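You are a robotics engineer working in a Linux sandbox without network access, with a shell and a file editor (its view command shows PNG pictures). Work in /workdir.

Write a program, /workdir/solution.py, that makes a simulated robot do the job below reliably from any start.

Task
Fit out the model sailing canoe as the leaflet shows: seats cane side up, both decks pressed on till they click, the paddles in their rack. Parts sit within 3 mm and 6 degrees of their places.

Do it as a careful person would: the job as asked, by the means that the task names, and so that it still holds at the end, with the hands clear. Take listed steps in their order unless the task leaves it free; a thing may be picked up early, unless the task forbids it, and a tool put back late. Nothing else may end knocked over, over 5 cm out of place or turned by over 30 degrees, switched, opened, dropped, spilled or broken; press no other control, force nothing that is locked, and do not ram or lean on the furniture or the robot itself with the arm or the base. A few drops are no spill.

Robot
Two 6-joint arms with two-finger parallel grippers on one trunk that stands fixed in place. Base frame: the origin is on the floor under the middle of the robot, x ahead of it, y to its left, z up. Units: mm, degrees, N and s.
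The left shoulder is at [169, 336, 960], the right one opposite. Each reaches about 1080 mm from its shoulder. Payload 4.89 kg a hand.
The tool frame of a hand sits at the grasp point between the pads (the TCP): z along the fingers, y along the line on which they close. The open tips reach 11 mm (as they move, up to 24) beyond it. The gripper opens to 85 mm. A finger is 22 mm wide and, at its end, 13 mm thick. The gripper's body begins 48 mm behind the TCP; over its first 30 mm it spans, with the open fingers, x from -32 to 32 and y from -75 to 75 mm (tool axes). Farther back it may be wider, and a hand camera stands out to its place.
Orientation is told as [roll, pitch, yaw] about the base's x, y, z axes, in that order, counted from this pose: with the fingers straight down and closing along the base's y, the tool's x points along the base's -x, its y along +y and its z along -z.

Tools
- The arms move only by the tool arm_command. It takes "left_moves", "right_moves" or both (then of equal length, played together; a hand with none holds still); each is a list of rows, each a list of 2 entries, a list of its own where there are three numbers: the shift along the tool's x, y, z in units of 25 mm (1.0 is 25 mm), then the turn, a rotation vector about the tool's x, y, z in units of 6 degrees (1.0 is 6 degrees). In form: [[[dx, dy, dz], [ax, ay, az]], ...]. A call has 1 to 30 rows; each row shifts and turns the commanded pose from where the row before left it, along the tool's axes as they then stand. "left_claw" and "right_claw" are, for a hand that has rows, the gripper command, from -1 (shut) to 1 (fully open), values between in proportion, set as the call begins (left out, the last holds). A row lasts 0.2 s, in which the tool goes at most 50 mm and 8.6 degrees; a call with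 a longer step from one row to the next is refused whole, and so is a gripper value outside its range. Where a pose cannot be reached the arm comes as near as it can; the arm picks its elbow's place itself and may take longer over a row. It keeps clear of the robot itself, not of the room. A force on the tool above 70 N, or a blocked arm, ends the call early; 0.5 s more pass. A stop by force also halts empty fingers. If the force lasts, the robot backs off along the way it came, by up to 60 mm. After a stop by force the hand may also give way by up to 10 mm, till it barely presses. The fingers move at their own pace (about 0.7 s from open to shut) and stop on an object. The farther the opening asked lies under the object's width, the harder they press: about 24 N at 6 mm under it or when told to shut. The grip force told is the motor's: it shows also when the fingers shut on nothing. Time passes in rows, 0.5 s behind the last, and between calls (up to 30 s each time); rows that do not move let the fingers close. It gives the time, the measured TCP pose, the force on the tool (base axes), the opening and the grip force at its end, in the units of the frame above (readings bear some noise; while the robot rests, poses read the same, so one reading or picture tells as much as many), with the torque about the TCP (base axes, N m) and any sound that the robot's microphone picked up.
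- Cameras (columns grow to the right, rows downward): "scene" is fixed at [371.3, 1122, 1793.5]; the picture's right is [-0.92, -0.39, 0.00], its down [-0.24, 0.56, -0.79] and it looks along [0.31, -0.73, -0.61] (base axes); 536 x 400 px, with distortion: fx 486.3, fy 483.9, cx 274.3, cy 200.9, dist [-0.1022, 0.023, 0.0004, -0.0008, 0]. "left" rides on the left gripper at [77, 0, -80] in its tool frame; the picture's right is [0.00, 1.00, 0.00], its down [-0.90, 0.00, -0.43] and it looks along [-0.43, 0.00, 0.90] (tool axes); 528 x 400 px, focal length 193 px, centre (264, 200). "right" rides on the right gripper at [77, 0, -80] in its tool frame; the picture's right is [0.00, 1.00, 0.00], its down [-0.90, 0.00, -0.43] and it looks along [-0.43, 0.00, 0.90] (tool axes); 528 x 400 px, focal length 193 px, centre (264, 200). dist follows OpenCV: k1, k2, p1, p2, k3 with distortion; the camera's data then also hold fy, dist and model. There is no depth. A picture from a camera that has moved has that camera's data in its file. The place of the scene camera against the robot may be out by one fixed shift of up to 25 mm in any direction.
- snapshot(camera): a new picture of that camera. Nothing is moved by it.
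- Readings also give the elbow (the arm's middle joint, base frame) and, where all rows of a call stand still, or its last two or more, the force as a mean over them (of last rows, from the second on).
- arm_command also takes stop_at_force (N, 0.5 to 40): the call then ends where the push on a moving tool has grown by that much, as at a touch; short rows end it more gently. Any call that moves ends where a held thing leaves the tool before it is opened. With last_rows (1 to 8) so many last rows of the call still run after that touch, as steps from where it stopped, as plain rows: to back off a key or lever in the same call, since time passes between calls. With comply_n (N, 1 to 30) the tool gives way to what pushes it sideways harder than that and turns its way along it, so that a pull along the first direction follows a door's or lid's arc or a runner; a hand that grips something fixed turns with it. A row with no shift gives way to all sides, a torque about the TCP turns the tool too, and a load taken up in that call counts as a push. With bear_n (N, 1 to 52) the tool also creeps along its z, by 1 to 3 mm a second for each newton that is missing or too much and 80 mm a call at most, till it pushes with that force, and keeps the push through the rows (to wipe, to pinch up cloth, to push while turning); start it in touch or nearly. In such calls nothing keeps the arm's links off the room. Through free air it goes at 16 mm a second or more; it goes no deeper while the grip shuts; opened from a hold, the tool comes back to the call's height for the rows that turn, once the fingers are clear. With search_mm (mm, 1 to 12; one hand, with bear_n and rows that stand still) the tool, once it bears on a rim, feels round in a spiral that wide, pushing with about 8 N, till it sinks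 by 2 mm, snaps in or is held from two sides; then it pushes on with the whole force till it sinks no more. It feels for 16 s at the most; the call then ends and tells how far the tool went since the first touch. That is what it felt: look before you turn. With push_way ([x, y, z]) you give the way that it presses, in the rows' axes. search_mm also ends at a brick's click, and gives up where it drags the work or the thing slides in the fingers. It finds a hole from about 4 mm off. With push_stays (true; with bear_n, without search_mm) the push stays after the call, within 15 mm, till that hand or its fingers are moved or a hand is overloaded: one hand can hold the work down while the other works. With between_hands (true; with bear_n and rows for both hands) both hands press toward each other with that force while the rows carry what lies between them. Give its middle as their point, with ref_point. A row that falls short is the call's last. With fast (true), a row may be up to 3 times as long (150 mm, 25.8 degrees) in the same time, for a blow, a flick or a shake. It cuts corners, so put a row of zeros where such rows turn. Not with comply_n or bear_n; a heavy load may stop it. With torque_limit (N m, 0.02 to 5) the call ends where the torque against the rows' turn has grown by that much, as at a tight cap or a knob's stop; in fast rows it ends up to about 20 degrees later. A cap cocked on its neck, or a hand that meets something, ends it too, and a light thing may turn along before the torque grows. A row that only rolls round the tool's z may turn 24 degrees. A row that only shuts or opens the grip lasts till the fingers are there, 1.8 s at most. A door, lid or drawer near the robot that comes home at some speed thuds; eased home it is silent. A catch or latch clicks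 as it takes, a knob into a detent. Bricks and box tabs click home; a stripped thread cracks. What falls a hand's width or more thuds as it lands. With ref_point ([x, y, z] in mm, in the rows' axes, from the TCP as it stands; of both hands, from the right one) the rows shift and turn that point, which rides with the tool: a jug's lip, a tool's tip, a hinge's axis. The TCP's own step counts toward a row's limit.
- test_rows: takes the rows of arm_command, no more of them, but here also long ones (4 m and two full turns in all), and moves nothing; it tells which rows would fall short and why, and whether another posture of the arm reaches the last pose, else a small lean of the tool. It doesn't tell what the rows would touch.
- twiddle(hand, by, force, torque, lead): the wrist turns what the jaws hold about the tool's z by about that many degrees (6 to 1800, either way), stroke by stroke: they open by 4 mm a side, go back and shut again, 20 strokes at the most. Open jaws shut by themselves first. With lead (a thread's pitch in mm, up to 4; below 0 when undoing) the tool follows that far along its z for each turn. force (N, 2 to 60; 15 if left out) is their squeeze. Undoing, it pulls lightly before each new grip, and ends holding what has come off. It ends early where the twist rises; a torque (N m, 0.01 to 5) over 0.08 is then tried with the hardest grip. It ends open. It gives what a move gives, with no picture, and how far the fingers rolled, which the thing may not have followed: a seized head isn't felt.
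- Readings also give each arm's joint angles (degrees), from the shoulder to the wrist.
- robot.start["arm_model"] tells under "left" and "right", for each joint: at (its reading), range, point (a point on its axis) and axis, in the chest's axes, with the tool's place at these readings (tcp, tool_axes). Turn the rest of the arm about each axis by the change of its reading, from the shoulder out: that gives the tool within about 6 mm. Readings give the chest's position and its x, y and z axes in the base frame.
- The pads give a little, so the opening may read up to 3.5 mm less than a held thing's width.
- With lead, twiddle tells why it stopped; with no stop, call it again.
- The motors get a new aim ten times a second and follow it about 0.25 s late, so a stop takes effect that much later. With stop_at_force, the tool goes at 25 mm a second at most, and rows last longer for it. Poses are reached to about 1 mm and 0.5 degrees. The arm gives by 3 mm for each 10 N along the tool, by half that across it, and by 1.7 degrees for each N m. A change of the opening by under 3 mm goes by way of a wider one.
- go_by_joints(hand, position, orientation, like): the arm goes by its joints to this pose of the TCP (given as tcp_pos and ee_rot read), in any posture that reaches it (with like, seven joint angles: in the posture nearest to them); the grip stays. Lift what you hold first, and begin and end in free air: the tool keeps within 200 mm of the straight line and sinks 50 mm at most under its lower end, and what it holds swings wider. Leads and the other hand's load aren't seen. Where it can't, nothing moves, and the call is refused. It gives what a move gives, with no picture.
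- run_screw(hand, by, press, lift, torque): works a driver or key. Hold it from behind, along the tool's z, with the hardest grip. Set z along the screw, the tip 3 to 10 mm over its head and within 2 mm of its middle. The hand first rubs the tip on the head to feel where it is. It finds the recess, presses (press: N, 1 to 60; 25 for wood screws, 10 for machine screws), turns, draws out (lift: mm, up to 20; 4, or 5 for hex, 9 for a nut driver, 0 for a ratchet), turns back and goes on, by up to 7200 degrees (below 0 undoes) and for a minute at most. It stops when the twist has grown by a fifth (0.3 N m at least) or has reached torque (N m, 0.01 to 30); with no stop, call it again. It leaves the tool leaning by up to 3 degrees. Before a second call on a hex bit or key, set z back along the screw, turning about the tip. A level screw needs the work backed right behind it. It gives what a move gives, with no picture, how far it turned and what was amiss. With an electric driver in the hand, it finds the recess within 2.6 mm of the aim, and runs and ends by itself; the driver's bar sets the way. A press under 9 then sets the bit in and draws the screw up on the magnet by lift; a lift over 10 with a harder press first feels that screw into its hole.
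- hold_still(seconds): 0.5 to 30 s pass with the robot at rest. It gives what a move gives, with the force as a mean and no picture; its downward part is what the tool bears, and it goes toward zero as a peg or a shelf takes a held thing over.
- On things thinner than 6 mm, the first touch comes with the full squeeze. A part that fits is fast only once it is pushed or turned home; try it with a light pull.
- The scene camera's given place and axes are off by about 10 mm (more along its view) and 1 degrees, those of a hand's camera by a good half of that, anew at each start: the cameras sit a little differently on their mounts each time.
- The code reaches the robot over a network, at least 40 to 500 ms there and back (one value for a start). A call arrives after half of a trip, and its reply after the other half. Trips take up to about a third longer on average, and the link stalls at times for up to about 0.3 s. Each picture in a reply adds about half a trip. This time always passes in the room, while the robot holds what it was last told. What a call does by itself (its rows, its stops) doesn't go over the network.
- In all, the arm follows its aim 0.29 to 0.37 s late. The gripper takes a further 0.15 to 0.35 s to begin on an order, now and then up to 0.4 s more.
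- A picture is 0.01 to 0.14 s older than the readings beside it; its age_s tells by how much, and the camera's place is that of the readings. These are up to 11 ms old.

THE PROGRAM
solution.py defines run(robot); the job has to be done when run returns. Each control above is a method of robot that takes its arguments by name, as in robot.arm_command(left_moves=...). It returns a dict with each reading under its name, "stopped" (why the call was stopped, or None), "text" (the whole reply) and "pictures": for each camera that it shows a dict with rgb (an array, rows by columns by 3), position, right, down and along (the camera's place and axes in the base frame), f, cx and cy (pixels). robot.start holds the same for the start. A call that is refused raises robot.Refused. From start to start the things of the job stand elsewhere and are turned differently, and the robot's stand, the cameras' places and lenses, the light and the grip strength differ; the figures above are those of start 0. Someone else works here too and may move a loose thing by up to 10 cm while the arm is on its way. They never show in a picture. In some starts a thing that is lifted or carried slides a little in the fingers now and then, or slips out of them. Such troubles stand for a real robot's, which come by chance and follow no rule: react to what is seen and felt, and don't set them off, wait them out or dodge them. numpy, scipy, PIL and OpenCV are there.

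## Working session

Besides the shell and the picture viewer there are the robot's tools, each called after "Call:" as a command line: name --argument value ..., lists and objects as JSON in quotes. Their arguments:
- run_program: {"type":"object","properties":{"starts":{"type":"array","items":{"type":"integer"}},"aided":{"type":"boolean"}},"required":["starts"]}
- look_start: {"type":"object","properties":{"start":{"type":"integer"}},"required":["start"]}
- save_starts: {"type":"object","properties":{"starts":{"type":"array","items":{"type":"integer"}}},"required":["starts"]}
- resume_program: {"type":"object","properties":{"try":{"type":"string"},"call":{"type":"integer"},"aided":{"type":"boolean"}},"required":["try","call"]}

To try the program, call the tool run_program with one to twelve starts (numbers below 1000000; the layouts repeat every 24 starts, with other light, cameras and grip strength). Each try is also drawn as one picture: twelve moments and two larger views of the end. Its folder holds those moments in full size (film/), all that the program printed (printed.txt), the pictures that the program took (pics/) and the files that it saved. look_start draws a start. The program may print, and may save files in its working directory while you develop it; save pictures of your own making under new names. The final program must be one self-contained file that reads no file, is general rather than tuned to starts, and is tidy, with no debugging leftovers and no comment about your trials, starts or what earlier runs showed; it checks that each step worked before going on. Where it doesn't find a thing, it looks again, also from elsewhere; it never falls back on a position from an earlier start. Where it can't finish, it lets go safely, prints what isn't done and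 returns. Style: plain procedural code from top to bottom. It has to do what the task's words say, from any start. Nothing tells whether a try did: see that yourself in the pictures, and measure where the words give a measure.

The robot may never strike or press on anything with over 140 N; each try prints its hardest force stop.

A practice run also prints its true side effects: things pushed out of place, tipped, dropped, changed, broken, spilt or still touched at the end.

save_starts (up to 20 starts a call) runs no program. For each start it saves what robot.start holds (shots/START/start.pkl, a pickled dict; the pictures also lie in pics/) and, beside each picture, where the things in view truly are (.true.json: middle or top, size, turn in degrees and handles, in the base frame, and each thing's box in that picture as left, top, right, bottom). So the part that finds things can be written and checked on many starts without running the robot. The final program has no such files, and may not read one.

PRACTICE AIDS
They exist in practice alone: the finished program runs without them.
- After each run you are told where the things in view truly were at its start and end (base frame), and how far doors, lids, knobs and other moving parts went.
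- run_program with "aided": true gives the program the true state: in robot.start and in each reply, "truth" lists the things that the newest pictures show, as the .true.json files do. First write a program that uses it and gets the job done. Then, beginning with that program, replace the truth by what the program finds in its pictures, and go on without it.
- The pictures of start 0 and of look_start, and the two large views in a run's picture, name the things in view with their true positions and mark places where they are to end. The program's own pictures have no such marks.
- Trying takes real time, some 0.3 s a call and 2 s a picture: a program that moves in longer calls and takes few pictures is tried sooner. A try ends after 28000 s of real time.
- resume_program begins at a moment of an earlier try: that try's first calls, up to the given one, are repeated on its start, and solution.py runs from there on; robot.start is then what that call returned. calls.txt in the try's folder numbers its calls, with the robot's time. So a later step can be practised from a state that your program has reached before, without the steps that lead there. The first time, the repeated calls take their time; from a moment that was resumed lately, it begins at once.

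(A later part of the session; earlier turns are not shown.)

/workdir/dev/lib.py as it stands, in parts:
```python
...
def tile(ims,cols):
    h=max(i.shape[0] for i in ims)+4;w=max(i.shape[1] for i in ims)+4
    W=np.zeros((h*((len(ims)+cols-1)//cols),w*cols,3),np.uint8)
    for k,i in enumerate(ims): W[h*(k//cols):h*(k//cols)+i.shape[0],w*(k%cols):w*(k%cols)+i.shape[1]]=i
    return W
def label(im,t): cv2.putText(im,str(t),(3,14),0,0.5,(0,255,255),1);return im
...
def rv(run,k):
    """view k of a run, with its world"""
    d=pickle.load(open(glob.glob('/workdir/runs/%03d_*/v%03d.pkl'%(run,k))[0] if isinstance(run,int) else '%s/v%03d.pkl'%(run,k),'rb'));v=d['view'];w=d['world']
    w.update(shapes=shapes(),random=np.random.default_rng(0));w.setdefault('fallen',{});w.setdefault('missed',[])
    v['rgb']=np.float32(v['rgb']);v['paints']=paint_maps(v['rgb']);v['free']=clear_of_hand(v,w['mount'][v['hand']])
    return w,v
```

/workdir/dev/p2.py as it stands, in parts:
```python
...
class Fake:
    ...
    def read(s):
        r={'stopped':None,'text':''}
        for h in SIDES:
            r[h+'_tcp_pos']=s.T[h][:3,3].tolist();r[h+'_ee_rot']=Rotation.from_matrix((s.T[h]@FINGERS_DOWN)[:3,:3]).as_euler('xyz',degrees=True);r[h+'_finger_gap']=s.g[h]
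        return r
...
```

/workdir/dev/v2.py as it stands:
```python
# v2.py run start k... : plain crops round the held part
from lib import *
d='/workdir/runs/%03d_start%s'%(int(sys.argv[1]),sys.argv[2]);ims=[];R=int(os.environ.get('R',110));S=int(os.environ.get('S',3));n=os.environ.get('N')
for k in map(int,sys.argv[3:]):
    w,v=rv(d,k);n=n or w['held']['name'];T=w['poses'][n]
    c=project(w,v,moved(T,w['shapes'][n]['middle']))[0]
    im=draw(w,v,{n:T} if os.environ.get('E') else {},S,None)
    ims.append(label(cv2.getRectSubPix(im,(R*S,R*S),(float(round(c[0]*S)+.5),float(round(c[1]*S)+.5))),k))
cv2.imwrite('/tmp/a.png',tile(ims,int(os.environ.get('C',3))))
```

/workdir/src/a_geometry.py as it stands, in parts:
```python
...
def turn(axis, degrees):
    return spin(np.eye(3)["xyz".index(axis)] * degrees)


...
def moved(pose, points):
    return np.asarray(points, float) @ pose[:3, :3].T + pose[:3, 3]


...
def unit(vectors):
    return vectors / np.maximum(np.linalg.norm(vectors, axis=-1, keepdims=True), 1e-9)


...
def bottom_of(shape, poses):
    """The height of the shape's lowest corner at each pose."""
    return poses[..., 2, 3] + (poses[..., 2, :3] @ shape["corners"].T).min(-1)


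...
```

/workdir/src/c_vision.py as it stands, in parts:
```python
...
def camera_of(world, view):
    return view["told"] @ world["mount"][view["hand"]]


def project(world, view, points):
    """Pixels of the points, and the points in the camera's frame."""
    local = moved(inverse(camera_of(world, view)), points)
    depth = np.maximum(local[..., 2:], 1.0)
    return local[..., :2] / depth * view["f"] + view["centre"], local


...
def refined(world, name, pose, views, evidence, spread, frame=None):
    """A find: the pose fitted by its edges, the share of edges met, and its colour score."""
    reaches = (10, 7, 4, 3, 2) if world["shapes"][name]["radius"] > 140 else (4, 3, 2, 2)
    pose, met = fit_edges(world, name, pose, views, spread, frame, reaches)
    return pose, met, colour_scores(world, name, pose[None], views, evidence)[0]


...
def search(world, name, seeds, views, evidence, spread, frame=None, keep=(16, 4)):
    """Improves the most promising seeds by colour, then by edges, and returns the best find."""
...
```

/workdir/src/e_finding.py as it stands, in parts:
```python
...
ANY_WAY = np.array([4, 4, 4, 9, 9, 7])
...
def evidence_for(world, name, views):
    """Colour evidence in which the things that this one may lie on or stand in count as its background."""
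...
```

View /tmp/a.png

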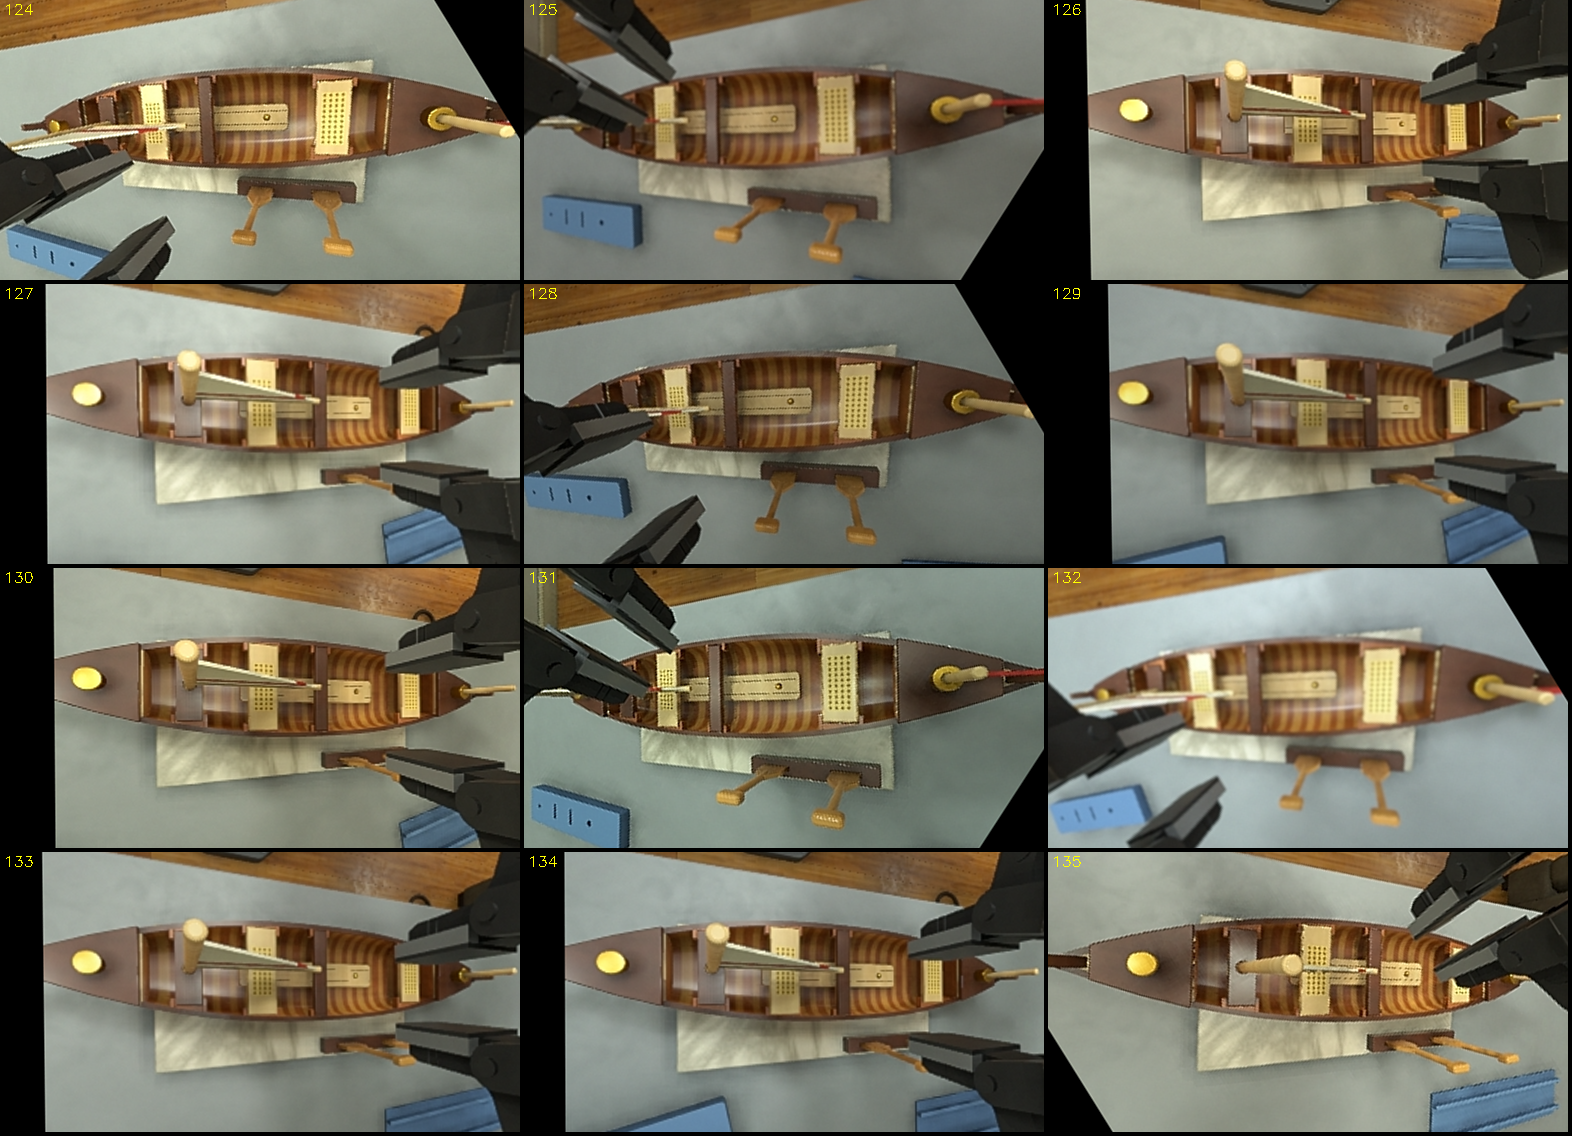

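```bash
cd /workdir; awk '/===== floor board/{f=1} /===== short seat/{f=0} f' runs/028_start125/log.txt | grep -v -E 'near (rest|block|leaflet|bow|stern|fore|aft|mast |pennant|yoke|long)' | cut -c1-230 | head -30; echo; awk '/===== long seat/{f=1} /===== mast thwart/{f=0} f' runs/028_start129/log.txt | cut -c1-200 | head -50
```

```text
[ 311  602 p39] ===== floor board
[ 331  627 p42] near short seat [963.3 314.4 749.7] hd -134 tilt 21 moved 1.2/17.8 met 0.69 col 0.92 [39, 40, 41]
[ 331  628 p42] plan short seat ('left', 'cost 4.9 w 26 open 38', array([962.5, 300.5, 774.6,  35.7,  -9.9,  38.7]), 'to', array([685.8, 122. , 840. ,  -0. , -36. ,  -0. ]), 'tip 0')
[ 354  654 p43] ** take failed short seat gap 38.1
[ 388  693 p51] hull True (array([698.2,  10. , 741.3]), np.float64(-0.01)) [array([ 2.4, -3.6,  1.9, -0.5,  0.5, -0.1]), array([ 2.1,  3.6,  3.1,  0.5, -0.5,  0.1])]
[ 388  701 p51] near short seat [961.6 327.  751.2] hd -125 tilt 26 moved 12.7/9.9 met 0.78 col 0.97 [43, 44, 45, 46]
[ 388  717 p51] survey: missing []
[ 434  753 p54] near short seat [961.4 327.8 748.6] hd -126 tilt 15 moved 2.7/11.4 met 0.78 col 0.89 [51, 52, 53]
[ 434  754 p54] plan short seat ('left', 'cost 4.3 w 26 open 38', array([962.9, 318.7, 773.5,  36.3, -10.6,  49.6]), 'to', array([691.3, 122. , 840. ,  -0. , -36. ,  -0. ]), 'tip 0')
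[ 456  773 p55] ** take failed short seat gap 38.0
[ 488  811 p63] hull True (array([698.2,  10. , 741.3]), np.float64(-0.01)) [array([ 2.4, -3.6,  1.9, -0.5,  0.5, -0.1]), array([ 2.1,  3.6,  3.1,  0.5, -0.5,  0.1])]
[ 488  816 p63] near short seat [948.7 338.  752.4] hd -119 tilt 23 moved 16.8/11.2 met 0.81 col 0.99 [55, 56, 57, 58]
[ 488  830 p63] survey: missing []
[ 532  864 p66] near short seat [948.6 338.2 749.3] hd 61 tilt 10 moved 3.1/179.6 met 0.74 col 0.88 [63, 64, 65]
[ 532  865 p66] plan short seat ('left', 'cost 3.5 w 26 open 38', array([950.6, 334.3, 774. ,  21.1,  -2.5,  59.1]), 'to', array([693.9, 122. , 839. ,  -0. , -24. ,  -0. ]), 'tip 0')
[ 552  888 p69]    grip share 0.82/446 change [-1.1 -0.2 -0.7  0.   0.2 -0.1] met 0.72
[ 552  888 p69] take short seat gap 26.0
[ 558  897 p70]    grip share 0.72/412 SLID [ 0.  -0.  -0.2  0.   2.7 -0. ] change [-0.4  0.1  0.5 -0.   2.6 -0.1] met 0.73
[ 558  897 p70]    aim [ 0.2 -0.4  0.  -0.  -0.   0. ]
[ 562  906 p71]    grip share 0.93/412 change [ 0.5 -0.5 -0.1  0.   0.1  0. ] met 0.70
[ 562  907 p71]    aim [-0.1 -0.4 -0.1 -0.   0.   0. ]
[ 574  922 p71]    bear 3 off [ 0.5  0.1 -0.  -0.   0.1 -0.2] F [0.14, 0.09, 1.36]
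[ 574  924 p72]    home share 0.88/437
[ 580  931 p72] insert
[ 588  941 p74] seated short seat [ 0.   0.1 -0.5  0.  -0.6  0.5] met 0.80 col 0.81 [72, 73]

[ 540  846 p92] ===== long seat
[ 558  868 p95] near mast thwart [717.8 352.7 744.1] hd -73 tilt 0 moved 0.6/0.4 met 0.90 col 0.86 [92, 93, 94]
[ 558  868 p95] plan mast thwart ('left', 'cost 0.5 w 20 open 32', array([717.9, 352.6, 765.4,   0.1,   0.2, -72.5]), 'to', array([697.8, -57.9, 834.7,  -0. ,   0. ,   0. ]), 'tip 0')
[ 577  896 p98]    grip share 0.80/497 change [ 0.3  0.1  0.6  0.1 -0.5  0.2] met 0.81
[ 577  896 p98] take mast thwart gap 19.8
[ 586  915 p99]    grip share 0.49/495 change [-0.1 -0.2 -0.1 -0.  -0.   0. ] met 0.78
[ 586  918 p99]    aim [-0.1  0.  -0.   0.  -0.  -0.1]
[ 589  924 p100]    grip share 0.84/493 change [ 0.6 -0.3  0.   0.  -0.  -0. ] met 0.65
[ 589  925 p100]    aim [-0.3 -0.1 -0.   0.  -0.  -0.1]
[ 602  947 p100]    bear 3 off [ 0.2  0.2  4.4 -0.1 -0.1 -0.2] F [-0.18, 0.06, 2.81]
[ 619  989 p100]    ! left ['bear_n', 'search_mm'] ['the left tool went since the first touch: [-4.1, -0.7, -1.2]'] gap 19.8 [694.2, -58.1, 838.6]
[ 622  996 p100]    bear 3 off [-4.1 -0.6  3.1  0.2  1.6 -0.8] F [0.39, 0.23, 2.95]
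[ 622  999 p101] ** not home share 0.81/487
[ 627 1008 p102]    grip share 0.78/487 change [-0.2  0.  -0.2 -0.   0.  -0.1] met 0.79
[ 627 1008 p102]    aim [-1.4 -0.1 -0.   0.  -0.  -0.3]
[ 630 1015 p103]    grip share 0.79/477 change [0.2 0.3 0.2 0.  0.  0. ] met 0.73
[ 630 1015 p103]    aim [-1.7 -0.  -0.1  0.  -0.  -0.3]
[ 651 1049 p103]    bear 3 off [ 1.1 -0.2  4.5  0.1 -0.2 -0.2] F [-0.41, 0.66, 2.88]
[ 662 1075 p103]    ! left ['bear_n', 'search_mm'] ['the left tool went since the first touch: [-1.1, 0.2, -4.3]', 'stopped in row 5 (left hand): it sank and bears again, or is held from two sides; th
[ 664 1081 p103]    bear 3 off [ 0.3 -0.1 -0.1 -0.7  0.3  0.6] F [-0.69, 0.35, 2.82]
[ 664 1084 p104]    home share 0.79/497
[ 670 1090 p104] insert
[ 677 1098 p106] seated mast thwart [-0.1  0.1  1.3 -0.   3.  -0.2] met 0.57 col 0.63 [104, 105]
```

```bash
cd /workdir; python3 - <<'EOF'
import re,glob
for part in ('floor board','short seat','yoke','long seat','mast thwart'):
    print(part)
    for d in sorted(glob.glob('runs/02[678]_*')):
        L=open(d+'/log.txt').read()
        for m in re.finditer(r'\] take %s gap(.*?)\] (\*\* )?insert'%part,L,re.S):
            seg=m.group(1)
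            if 'search_mm' in seg or 'not home' in seg:
                plan=re.findall(r'plan %s \((.*)'%part,L[:m.start()])[-1]
                hand=plan[1]; to=re.findall(r"'to', array\(\[(.*?)\]",plan)[0].replace(' ','').split(',')[3:]
                print('  ',d[-3:],hand,to,[re.sub(' +',' ',x) for x in re.findall(r'bear 3 off \[(.*?)\]',seg)][:5],re.findall(r'first touch: (\[.*?\])',seg)[:3])
EOF
export OMP_NUM_THREADS=1 OPENBLAS_NUM_THREADS=1; cd dev; N="short seat" E=1 S=4 R=110 C=4 python3 v2.py 28 125 39 40 41 42 51 52 53 54
```

```text
floor board
   119 l ['-36.', '0.', '89.9'] ['-0.4 0.9 -5.7 0.2 -0.1 0. ', ' 0.1 0.6 -5.7 -0.1 -0.1 0. ', ' 0.5 -0.6 5. 0. -0.3 -0. ', '-0.3 0.5 -5.7 0.6 -0.1 0.4', ' 0. 0.2 5.2 0.1 0.1 -0.1'] ['[-0.7, 1.3, -10.8]', '[0.0, 0.8, -10.3]', '[-0.4, 0.3, -9.9]']
short seat
   110 l ['0.', '12.', '-0.1'] ['-0. -0.1 4.2 -0. 0.2 -0.1', '-0.5 -0. 1.7 -0.1 -0.3 -0.1', ' 0.1 -0.3 3.9 0.2 0. -0. ', ' 0.1 0.3 1.5 -0. 0.2 1. '] ['[-0.8, 0.0, -2.4]', '[-0.1, 0.5, -2.5]']
yoke
long seat
   117 l ['-0.', '-0.', '-0.1'] ['-0.7 -0.1 1.7 -0. 0.2 0.1', ' 0.9 -0.2 5.5 -0. -0.5 0. ', '-0.2 -0.5 1.4 0.4 1.1 0.6'] ['[-1.3, -0.3, -4.0]']
mast thwart
   113 l ['-10.4', '-6.', '-60.'] [' 0.1 0. 4.5 -0.3 -0.2 -0.4', ' 0.1 0.1 0.4 -0.3 0.6 -0.5'] ['[0.1, 0.4, -4.2]']
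   114 l ['-0.', '-48.', '-0.1'] [' 0.2 0.1 1.8 0. -0.3 0.1', ' 0.1 -0.2 2.5 -0. 0.5 0.1', ' 0.4 -0.4 -1.5 -0. -0.3 -0.2'] ['[0.3, -0.1, -4.1]']
   115 l ['0.', '-24.', '0.'] ['-0.2 -0.6 0.8 -0.1 -0.4 0.3', ' 1. 0.1 4.6 -0.1 -0.1 -0.2', ' 1.1 0.1 -0.4 0.1 0.8 0.4'] ['[-0.3, -0.2, -4.9]']
   118 l ['0.', '-0.', '-0.'] [' 0.4 0.4 5. -0.1 -0.1 0. ', '-0.2 0.3 -0.2 -0.5 -0.3 0. '] ['[-0.6, 0.1, -4.7]']
   121 l ['-0.', '-12.', '0.'] ['-0.5 0.3 4.4 0.2 -0. -0.2', ' 0.2 0. 0. -0.3 -0.2 1.1'] ['[0.7, -0.4, -4.6]']
   123 l ['0.', '-0.', '-0.'] [' 0.7 -0.3 4.8 0.2 -0.3 -0.2', ' 0.3 -0.7 0.1 0. 0.3 0. '] ['[-0.3, -0.4, -4.6]']
   101 l ['0.', '-24.', '0.'] ['-0. -0.3 4.2 -0. -0.4 -0. ', ' 1. -0.5 0.1 0.1 1.5 0.2'] ['[0.6, -0.4, -4.1]']
   106 l ['0.', '-24.', '0.1'] [' 0.1 0.2 2. -0.1 -0.2 -0.2', ' 0.3 -0.1 2. 0. -0.1 -0.2', '-0.6 -0. -0.4 0. -0. -0.1'] []
   107 l ['0.', '-12.', '-0.1'] ['-0. -0.3 2.9 -0. 0.1 0.3', '-0.5 0. -0.9 -0.1 -1.1 0.1'] ['[-0.3, 0.4, -3.8]']
   127 l ['-0.', '-0.', '0.'] [' 1.2 -0.4 4.8 0.1 0.2 0.1', '-0.4 -0.6 -0.5 -0.2 0.4 0. '] ['[-1.4, -0.2, -5.2]']
   129 l ['-0.', '0.', '0.'] [' 0.2 0.2 4.4 -0.1 -0.1 -0.2', '-4.1 -0.6 3.1 0.2 1.6 -0.8', ' 1.1 -0.2 4.5 0.1 -0.2 -0.2', ' 0.3 -0.1 -0.1 -0.7 0.3 0.6'] ['[-4.1, -0.7, -1.2]', '[-1.1, 0.2, -4.3]']
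   132 l ['0.', '-24.', '-0.1'] [' 0.5 -0.4 4.8 0.1 0.1 0.3', '-0.5 -0.3 -0.3 -0. 0.6 0.3'] ['[-1.0, -0.1, -4.8]']
   134 l ['-36.', '0.', '-90.'] [' 0.6 0.2 5.6 -0.2 -0. -0.1', '-0.7 -0. 0.7 -0.1 0.7 0.9'] ['[-1.3, -0.1, -4.7]']
```

View /tmp/a.png

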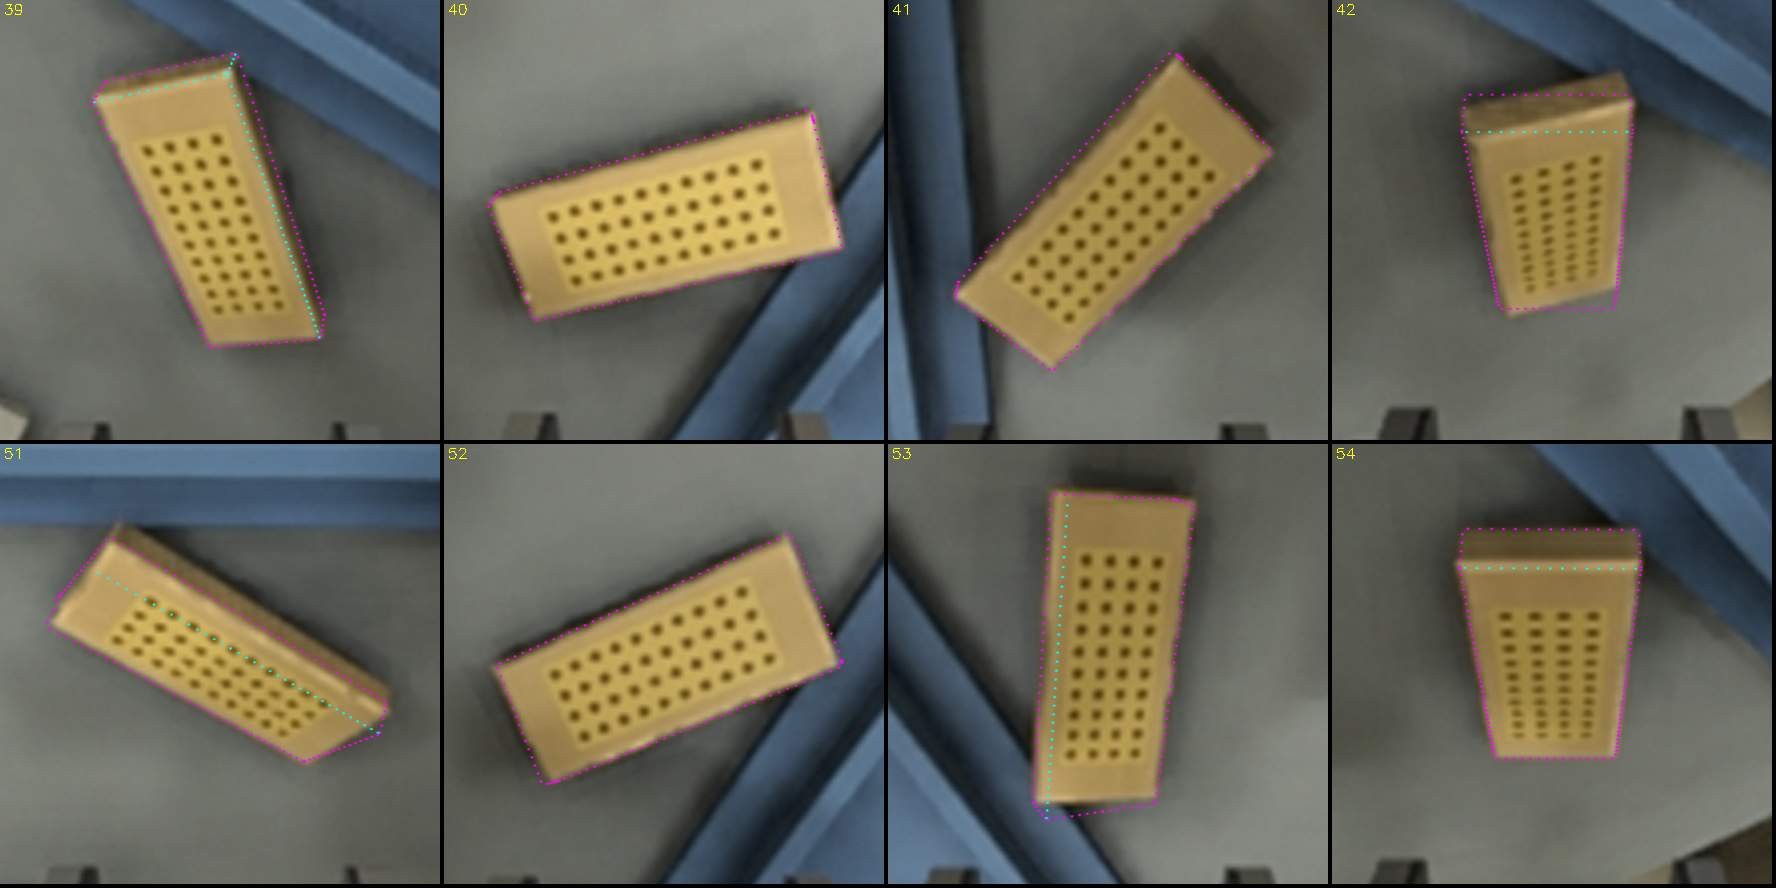

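```bash
cd /workdir; head -3 runs/028_start125/calls.txt | cut -c1-250; awk '{t=$0; if (match(t,/[0-9]+\.[0-9]+ s/)) {v=substr(t,RSTART,RLENGTH-2)+0; if ((v>335&&v<357)||(v>438&&v<458)) print substr(t,1,260)}}' runs/028_start125/calls.txt | head -30; export OMP_NUM_THREADS=1 OPENBLAS_NUM_THREADS=1; cd dev; cat > /tmp/t.py <<'EOF'
from lib import *
d='/workdir/runs/028_start125'
for k0,ks in ((42,(39,40,41,42)),(54,(51,52,53,54)),(66,(63,64,65,66))):
    w,_=rv(d,k0);V=[rv(d,k)[1] for k in ks];p=w['poses']['short seat']
    print(k0,p[:3,3],p[2,:3],'bottom',bottom_of(w['shapes']['short seat'],p)-w['table'])
    for roll in (-40,-20,0,20,40):
        f=refined(w,'short seat',p@turn('x',roll),V[:3],evidence_for(w,'short seat',V[:3]),ANY_WAY)
        g=refined(w,'short seat',p@turn('x',roll),V,evidence_for(w,'short seat',V),ANY_WAY)
        print('  ',roll,f[0][:3,3],f[0][2,:3],'%.2f %.2f'%f[1:],'bottom %.1f'%(bottom_of(w['shapes']['short seat'],f[0])-w['table']),'|4 views',g[0][:3,3],g[0][2,:3],'%.2f %.2f'%g[1:])
EOF
PYTHONPATH=. python3 /tmp/t.py
```

```text
1 6.1 s arm_command
2 8.3 s arm_command
3 8.6 s snapshot
105 340.6 s arm_command
106 341.0 s snapshot
107 343.4 s arm_command
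108 346.4 s arm_command
109 348.6 s arm_command
110 352.2 s arm_command
111 354.5 s arm_command
137 442.1 s arm_command
138 443.7 s arm_command
139 444.0 s snapshot
140 446.1 s arm_command
141 449.0 s arm_command
142 451.4 s arm_command
143 453.6 s arm_command
144 456.1 s arm_commandTraceback (most recent call last):
  File "/tmp/t.py", line 1, in <module>
    from lib import *
  File "/workdir/dev/lib.py", line 2, in <module>
    for _f in sorted(glob.glob('/workdir/src/[a-y]_*.py')): exec(compile(open(_f).read(),_f,'exec'))
                                                            ~~~~^^^^^^^^^^^^^^^^^^^^^^^^^^^^^^^^^^^^
  File "/workdir/src/a_geometry.py", line 11, in <module>
    import cv2
ModuleNotFoundError: No module named 'cv2'
```

```bash
cd /workdir/dev; export OMP_NUM_THREADS=1 OPENBLAS_NUM_THREADS=1; cp /tmp/t.py t9.py; python3 t9.py; python3 -c "
import json,glob
print(sorted(glob.glob('/workdir/runs/028_start125/pics/*'))[:4])"
```

```text
42 [963.27 314.43 749.75] [ 0.07 -0.35  0.93] bottom -2.1577099765738694
   -40 [963.3  314.57 750.31] [ 0.08 -0.83  0.56] 0.63 0.58 bottom -6.4 |4 views [963.32 314.55 750.28] [ 0.07 -0.83  0.56] 0.58 0.66
   -20 [963.29 314.44 749.83] [ 0.07 -0.36  0.93] 0.68 0.91 bottom -2.2 |4 views [963.25 314.46 749.76] [ 0.07 -0.36  0.93] 0.66 0.95
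   0 [963.26 314.43 749.64] [ 0.07 -0.34  0.94] 0.70 0.92 bottom -2.1 |4 views [963.22 314.46 749.56] [ 0.07 -0.33  0.94] 0.65 0.96
   20 [962.56 314.99 748.1 ] [ 0.07 -0.03  1.  ] 0.64 0.89 bottom 0.2 |4 views [962.59 314.99 748.14] [ 0.07 -0.03  1.  ] 0.69 0.95
   40 [962.26 315.38 748.81] [0.06 0.19 0.98] 0.60 0.86 bottom -0.8 |4 views [962.58 315.03 748.14] [ 0.07 -0.02  1.  ] 0.68 0.95
54 [961.44 327.82 748.62] [ 0.01 -0.25  0.97] bottom -0.16970214603782097
   -40 [961.35 327.88 748.33] [ 0.02 -0.69  0.73] 0.59 0.75 bottom -5.5 |4 views [961.74 327.64 749.27] [ 0.02 -0.62  0.78] 0.52 0.84
   -20 [961.43 327.82 748.65] [ 0.01 -0.26  0.97] 0.77 0.89 bottom -0.2 |4 views [961.48 327.79 748.52] [ 0.01 -0.25  0.97] 0.80 0.94
   0 [961.43 327.83 748.57] [ 0.01 -0.24  0.97] 0.77 0.90 bottom -0.1 |4 views [961.49 327.82 748.5 ] [ 0.01 -0.24  0.97] 0.80 0.94
   20 [961.43 327.83 748.54] [ 0.01 -0.23  0.97] 0.77 0.90 bottom -0.0 |4 views [961.49 327.82 748.48] [ 0.01 -0.24  0.97] 0.80 0.93
   40 [961.75 327.74 751.11] [0.02 0.18 0.98] 0.59 0.87 bottom 3.1 |4 views [961.76 327.74 751.07] [0.01 0.19 0.98] 0.60 0.89
66 [948.55 338.18 749.3 ] [-0.08  0.15  0.99] bottom -0.28445814828387483
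   -40 [948.55 338.24 751.23] [-0.06 -0.22  0.97] 0.58 0.81 bottom 1.2 |4 views [948.52 338.21 750.8 ] [-0.06 -0.19  0.98] 0.61 0.84
   -20 [948.51 338.18 749.21] [-0.08  0.13  0.99] 0.72 0.87 bottom -0.0 |4 views [948.53 338.21 749.27] [-0.08  0.13  0.99] 0.77 0.91
   0 [948.55 338.18 749.29] [-0.08  0.15  0.99] 0.73 0.88 bottom -0.3 |4 views [948.54 338.22 749.3 ] [-0.08  0.14  0.99] 0.78 0.91
   20 [949.18 338.   751.72] [-0.08  0.4   0.91] 0.71 0.90 bottom -0.8 |4 views [948.96 338.07 751.27] [-0.08  0.35  0.93] 0.63 0.93
   40 [948.02 338.22 748.04] [-0.07  0.66  0.75] 0.67 0.65 bottom -7.1 |4 views [947.99 338.26 748.12] [-0.07  0.66  0.75] 0.62 0.69
['/workdir/runs/028_start125/pics/000_left.json', '/workdir/runs/028_start125/pics/000_left.png', '/workdir/runs/028_start125/pics/000_right.json', '/workdir/runs/028_start125/pics/000_right.png']
```

```bash
cd /workdir; grep -H "fallen floor board" runs/0*/log.txt | cut -c1-200; grep -H "fallen \(mast thwart\|yoke\)" runs/0*/log.txt | cut -c1-200; export OMP_NUM_THREADS=1 OPENBLAS_NUM_THREADS=1; cd dev; cat > t9.py <<'EOF'
from lib import *
import re
ims=[]
for d in sorted(glob.glob('/workdir/runs/0*')):
    if not os.path.exists(d+'/log.txt'): continue
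    L=open(d+'/log.txt').read()
    for m in re.finditer(r'fallen floor board found',L):
        mm=re.search(r'p(\d+)\] plan floor board',L[m.end():])
        if not mm: continue
        k=int(mm.group(1))
        try: w,_=rv(d,k)
        except Exception as e: continue
        if 'floor board' not in w['poses']: continue
        T=w['poses']['floor board'];V=[rv(d,j)[1] for j in (k-3,k-2,k-1)]
        v=max(V,key=lambda v:abs(unit(camera_of(w,v)[:3,3]-T[:3,3])@T[:3,2]))
        P=project(w,v,moved(T,[(-85,-25,4),(85,-25,4),(85,25,4),(-85,25,4)]))[0]
        M=cv2.getPerspectiveTransform(np.float32(P),np.float32([(0,0),(510,0),(510,150),(0,150)]))
        ims.append(label(cv2.warpPerspective(np.uint8(v['rgb'])[...,::-1].copy(),M,(510,150),flags=cv2.INTER_CUBIC),d[-12:]+' %d'%k))
cv2.imwrite('/tmp/a.png',tile(ims,2))
EOF
python3 t9.py
```

```text
runs/023_start11/log.txt:[ 232  456 p33] ** fallen floor board found (array([706.8,  14.1, 790.7]), [-0.0, -0.61, 0.79]) truth [([707.0, 14.0, 791.0], -90.0, 36)]
runs/023_start11/log.txt:[ 359  879 p47] ** fallen floor board found (array([707. ,  14.1, 790.8]), [0.0, -0.59, 0.81]) truth [([707.0, 14.0, 791.0], -90.0, 36)]
runs/023_start11/log.txt:[ 493 1278 p61] ** fallen floor board found (array([706.8,  14. , 791.1]), [0.0, -0.61, 0.8]) truth [([707.0, 14.0, 791.0], -90.0, 36)]
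runs/023_start11/log.txt:[ 624 1657 p75] ** fallen floor board found (array([706.9,  14.1, 791. ]), [-0.0, -0.6, 0.8]) truth [([707.0, 14.0, 791.0], -90.0, 36)]
runs/023_start11/log.txt:[ 756 1986 p89] ** fallen floor board found (array([706.9,  14. , 790.8]), [0.0, -0.6, 0.8]) truth [([707.0, 14.0, 791.0], -90.0, 36)]
runs/023_start11/log.txt:[ 889 2315 p103] ** fallen floor board found (array([706.8,  14. , 791.3]), [-0.0, 0.6, 0.8]) truth [([707.0, 14.0, 791.0], -90.0, 36)]
runs/023_start11/log.txt:[1011 2596 p117] ** fallen floor board found (array([707. ,  13.9, 791.1]), [0.0, -0.61, -0.79]) truth [([707.0, 14.0, 791.0], -90.0, 36)]
runs/023_start11/log.txt:[1141 2996 p131] ** fallen floor board found (array([706.9,  14.1, 790.8]), [-0.0, 0.61, 0.79]) truth [([707.0, 14.0, 791.0], -90.0, 36)]
runs/023_start11/log.txt:[1264 3327 p145] ** fallen floor board found (array([706.8,  13.9, 790.8]), [-0.0, -0.6, -0.8]) truth [([707.0, 14.0, 791.0], -90.0, 36)]
runs/023_start11/log.txt:[1397 3639 p159] ** fallen floor board found (array([707.5,  13.9, 795.7]), [-0.01, -0.33, 0.94]) truth [([707.0, 14.0, 791.0], -90.0, 36)]
runs/023_start11/log.txt:[1539 4050 p173] ** fallen floor board found (array([706.9,  14. , 791. ]), [-0.0, 0.6, 0.8]) truth [([707.0, 14.0, 791.0], -90.0, 36)]
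runs/023_start11/log.txt:[1691 4499 p187] ** fallen floor board found (array([706.9,  14. , 790.8]), [-0.0, 0.6, 0.8]) truth [([707.0, 14.0, 791.0], -90.0, 36)]
runs/023_start2/log.txt:[ 349  633 p41] ** fallen floor board found (array([ 823. , -143.5,  758.8]), [-0.15, -0.05, 0.99]) truth [([823.0, -143.0, 758.0], -10.0, 9)]
runs/023_start7/log.txt:[ 235  484 p33] ** fallen floor board found (array([813.6, -53.5, 745.2]), [0.0, -0.0, 1.0]) truth [([814.0, -54.0, 744.0], 87.0, 0)]
runs/023_start7/log.txt:[ 377  798 p47] ** fallen floor board found (array([813.7, -53.5, 745. ]), [0.0, 0.0, 1.0]) truth [([814.0, -54.0, 744.0], 87.0, 0)]
runs/023_start7/log.txt:[ 519 1100 p61] ** fallen floor board found (array([813.7, -53.6, 744.8]), [-0.0, 0.0, 1.0]) truth [([814.0, -54.0, 744.0], 87.0, 0)]
runs/023_start7/log.txt:[ 661 1389 p75] ** fallen floor board found (array([813.7, -53.5, 745. ]), [-0.0, 0.0, 1.0]) truth [([814.0, -54.0, 744.0], 87.0, 0)]
runs/023_start7/log.txt:[ 800 1668 p89] ** fallen floor board found (array([813.7, -53.5, 745.1]), [-0.0, 0.0, 1.0]) truth [([814.0, -54.0, 744.0], 87.0, 0)]
runs/023_start7/log.txt:[ 937 1900 p103] ** fallen floor board found (array([813.6, -53.5, 745. ]), [0.0, 0.0, 1.0]) truth [([814.0, -54.0, 744.0], 87.0, 0)]
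runs/023_start7/log.txt:[1072 2143 p117] ** fallen floor board found (array([813.6, -53.5, 744.9]), [0.0, -0.0, 1.0]) truth [([814.0, -54.0, 744.0], 87.0, 0)]
runs/023_start7/log.txt:[1214 2387 p131] ** fallen floor board found (array([813.7, -53.5, 745.1]), [0.0, 0.0, 1.0]) truth [([814.0, -54.0, 744.0], 87.0, 0)]
runs/023_start7/log.txt:[1342 2597 p145] ** fallen floor board found (array([813.7, -53.5, 745. ]), [-0.0, -0.0, 1.0]) truth [([814.0, -54.0, 744.0], 87.0, 0)]
runs/023_start7/log.txt:[1477 2867 p159] ** fallen floor board found (array([813.7, -53.5, 745.1]), [0.0, -0.0, -1.0]) truth [([814.0, -54.0, 744.0], 87.0, 0)]
runs/023_start7/log.txt:[1617 3141 p173] ** fallen floor board found (array([813.7, -53.4, 745. ]), [0.0, 0.0, 1.0]) truth [([814.0, -54.0, 744.0], 87.0, 0)]
runs/023_start7/log.txt:[1748 3375 p187] ** fallen floor board found (array([813.7, -53.5, 744.8]), [0.0, 0.0, 1.0]) truth [([814.0, -54.0, 744.0], 87.0, 0)]
runs/026_start119/log.txt:[ 402  792 p48] ** fallen floor board found (array([697.9, -39.4, 784.4]), [-0.0, 0.01, 1.0]) truth None
runs/027_start102/log.txt:[ 252  897 p33] ** fallen floor board found (array([ 981.5, -324. ,  745.6]), [0.0, 0.0, 1.0]) truth None
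runs/027_start102/log.txt:[ 426 1368 p49] ** fallen floor board found (array([ 982.6, -319.4,  745.8]), [0.0, -0.0, 1.0]) truth None
runs/023_start16/log.txt:[ 496  811 p77] ** fallen mast thwart NOT FOUND False truth [([711.0, -138.0, 805.0], -124.0, 132)]
runs/023_start16/log.txt:[ 574  948 p88] ** fallen mast thwart found (array([ 713.8, -182. ,  769.8]), [-0.94, 0.17, -0.28]) truth [([711.0, -138.0, 805.0], -124.0, 132)]
runs/023_start16/log.txt:[ 705 1230 p102] ** fallen mast thwart NOT FOUND False truth [([711.0, -138.0, 805.0], -124.0, 132)]
runs/023_start16/log.txt:[ 780 1332 p113] ** fallen mast thwart found (array([ 708.9, -175.7,  792.9]), [-0.91, 0.2, -0.35]) truth [([711.0, -138.0, 805.0], -124.0, 132)]
runs/023_start16/log.txt:[ 883 1496 p127] ** fallen mast thwart NOT FOUND False truth [([711.0, -138.0, 805.0], -124.0, 132)]
runs/023_start16/log.txt:[ 954 1594 p138] ** fallen mast thwart found (array([ 709.4, -179.3,  781.2]), [-0.96, 0.25, -0.11]) truth [([711.0, -138.0, 805.0], -124.0, 132)]
runs/023_start16/log.txt:[1065 1747 p152] ** fallen mast thwart NOT FOUND False truth [([711.0, -138.0, 805.0], -124.0, 132)]
runs/023_start16/log.txt:[1137 1843 p163] ** fallen mast thwart found (array([ 715.3, -167.4,  800.6]), [0.85, 0.43, -0.31]) truth [([711.0, -138.0, 805.0], -124.0, 132)]
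runs/023_start2/log.txt:[ 809 1282 p97] ** fallen yoke found (array([805.8, -37.1, 768.4]), [0.61, -0.07, 0.79]) truth [([806.0, -37.0, 768.0], -90.0, 37)]
runs/023_start2/log.txt:[1262 1883 p153] ** fallen mast thwart found (array([ 857.1, -176.6,  744.3]), [0.0, 0.01, -1.0]) truth [([857.0, -176.0, 744.0], -150.0, 0)]
runs/023_start20/log.txt:[ 807 1268 p117] ** fallen mast thwart found (array([877.3, -43.9, 745. ]), [0.0, 0.0, -1.0]) truth [([878.0, -43.0, 744.0], -24.0, 0)]
runs/023_start21/log.txt:[ 760 1149 p95] ** fallen yoke found (array([820.6, 201.9, 759.2]), [-0.31, 0.23, 0.92]) truth [([821.0, 202.0, 758.0], 114.0, 157)]
runs/023_start21/log.txt:[1166 1666 p151] ** fallen mast thwart found (array([905.9,  -6.7, 745.4]), [0.01, -0.01, -1.0]) truth [([906.0, -7.0, 744.0], -77.0, 0)]
runs/028_start125/log.txt:[ 841 1280 p113] ** fallen mast thwart found (array([927.1,  91.6, 745.7]), [0.0, -0.01, -1.0]) truth None
```

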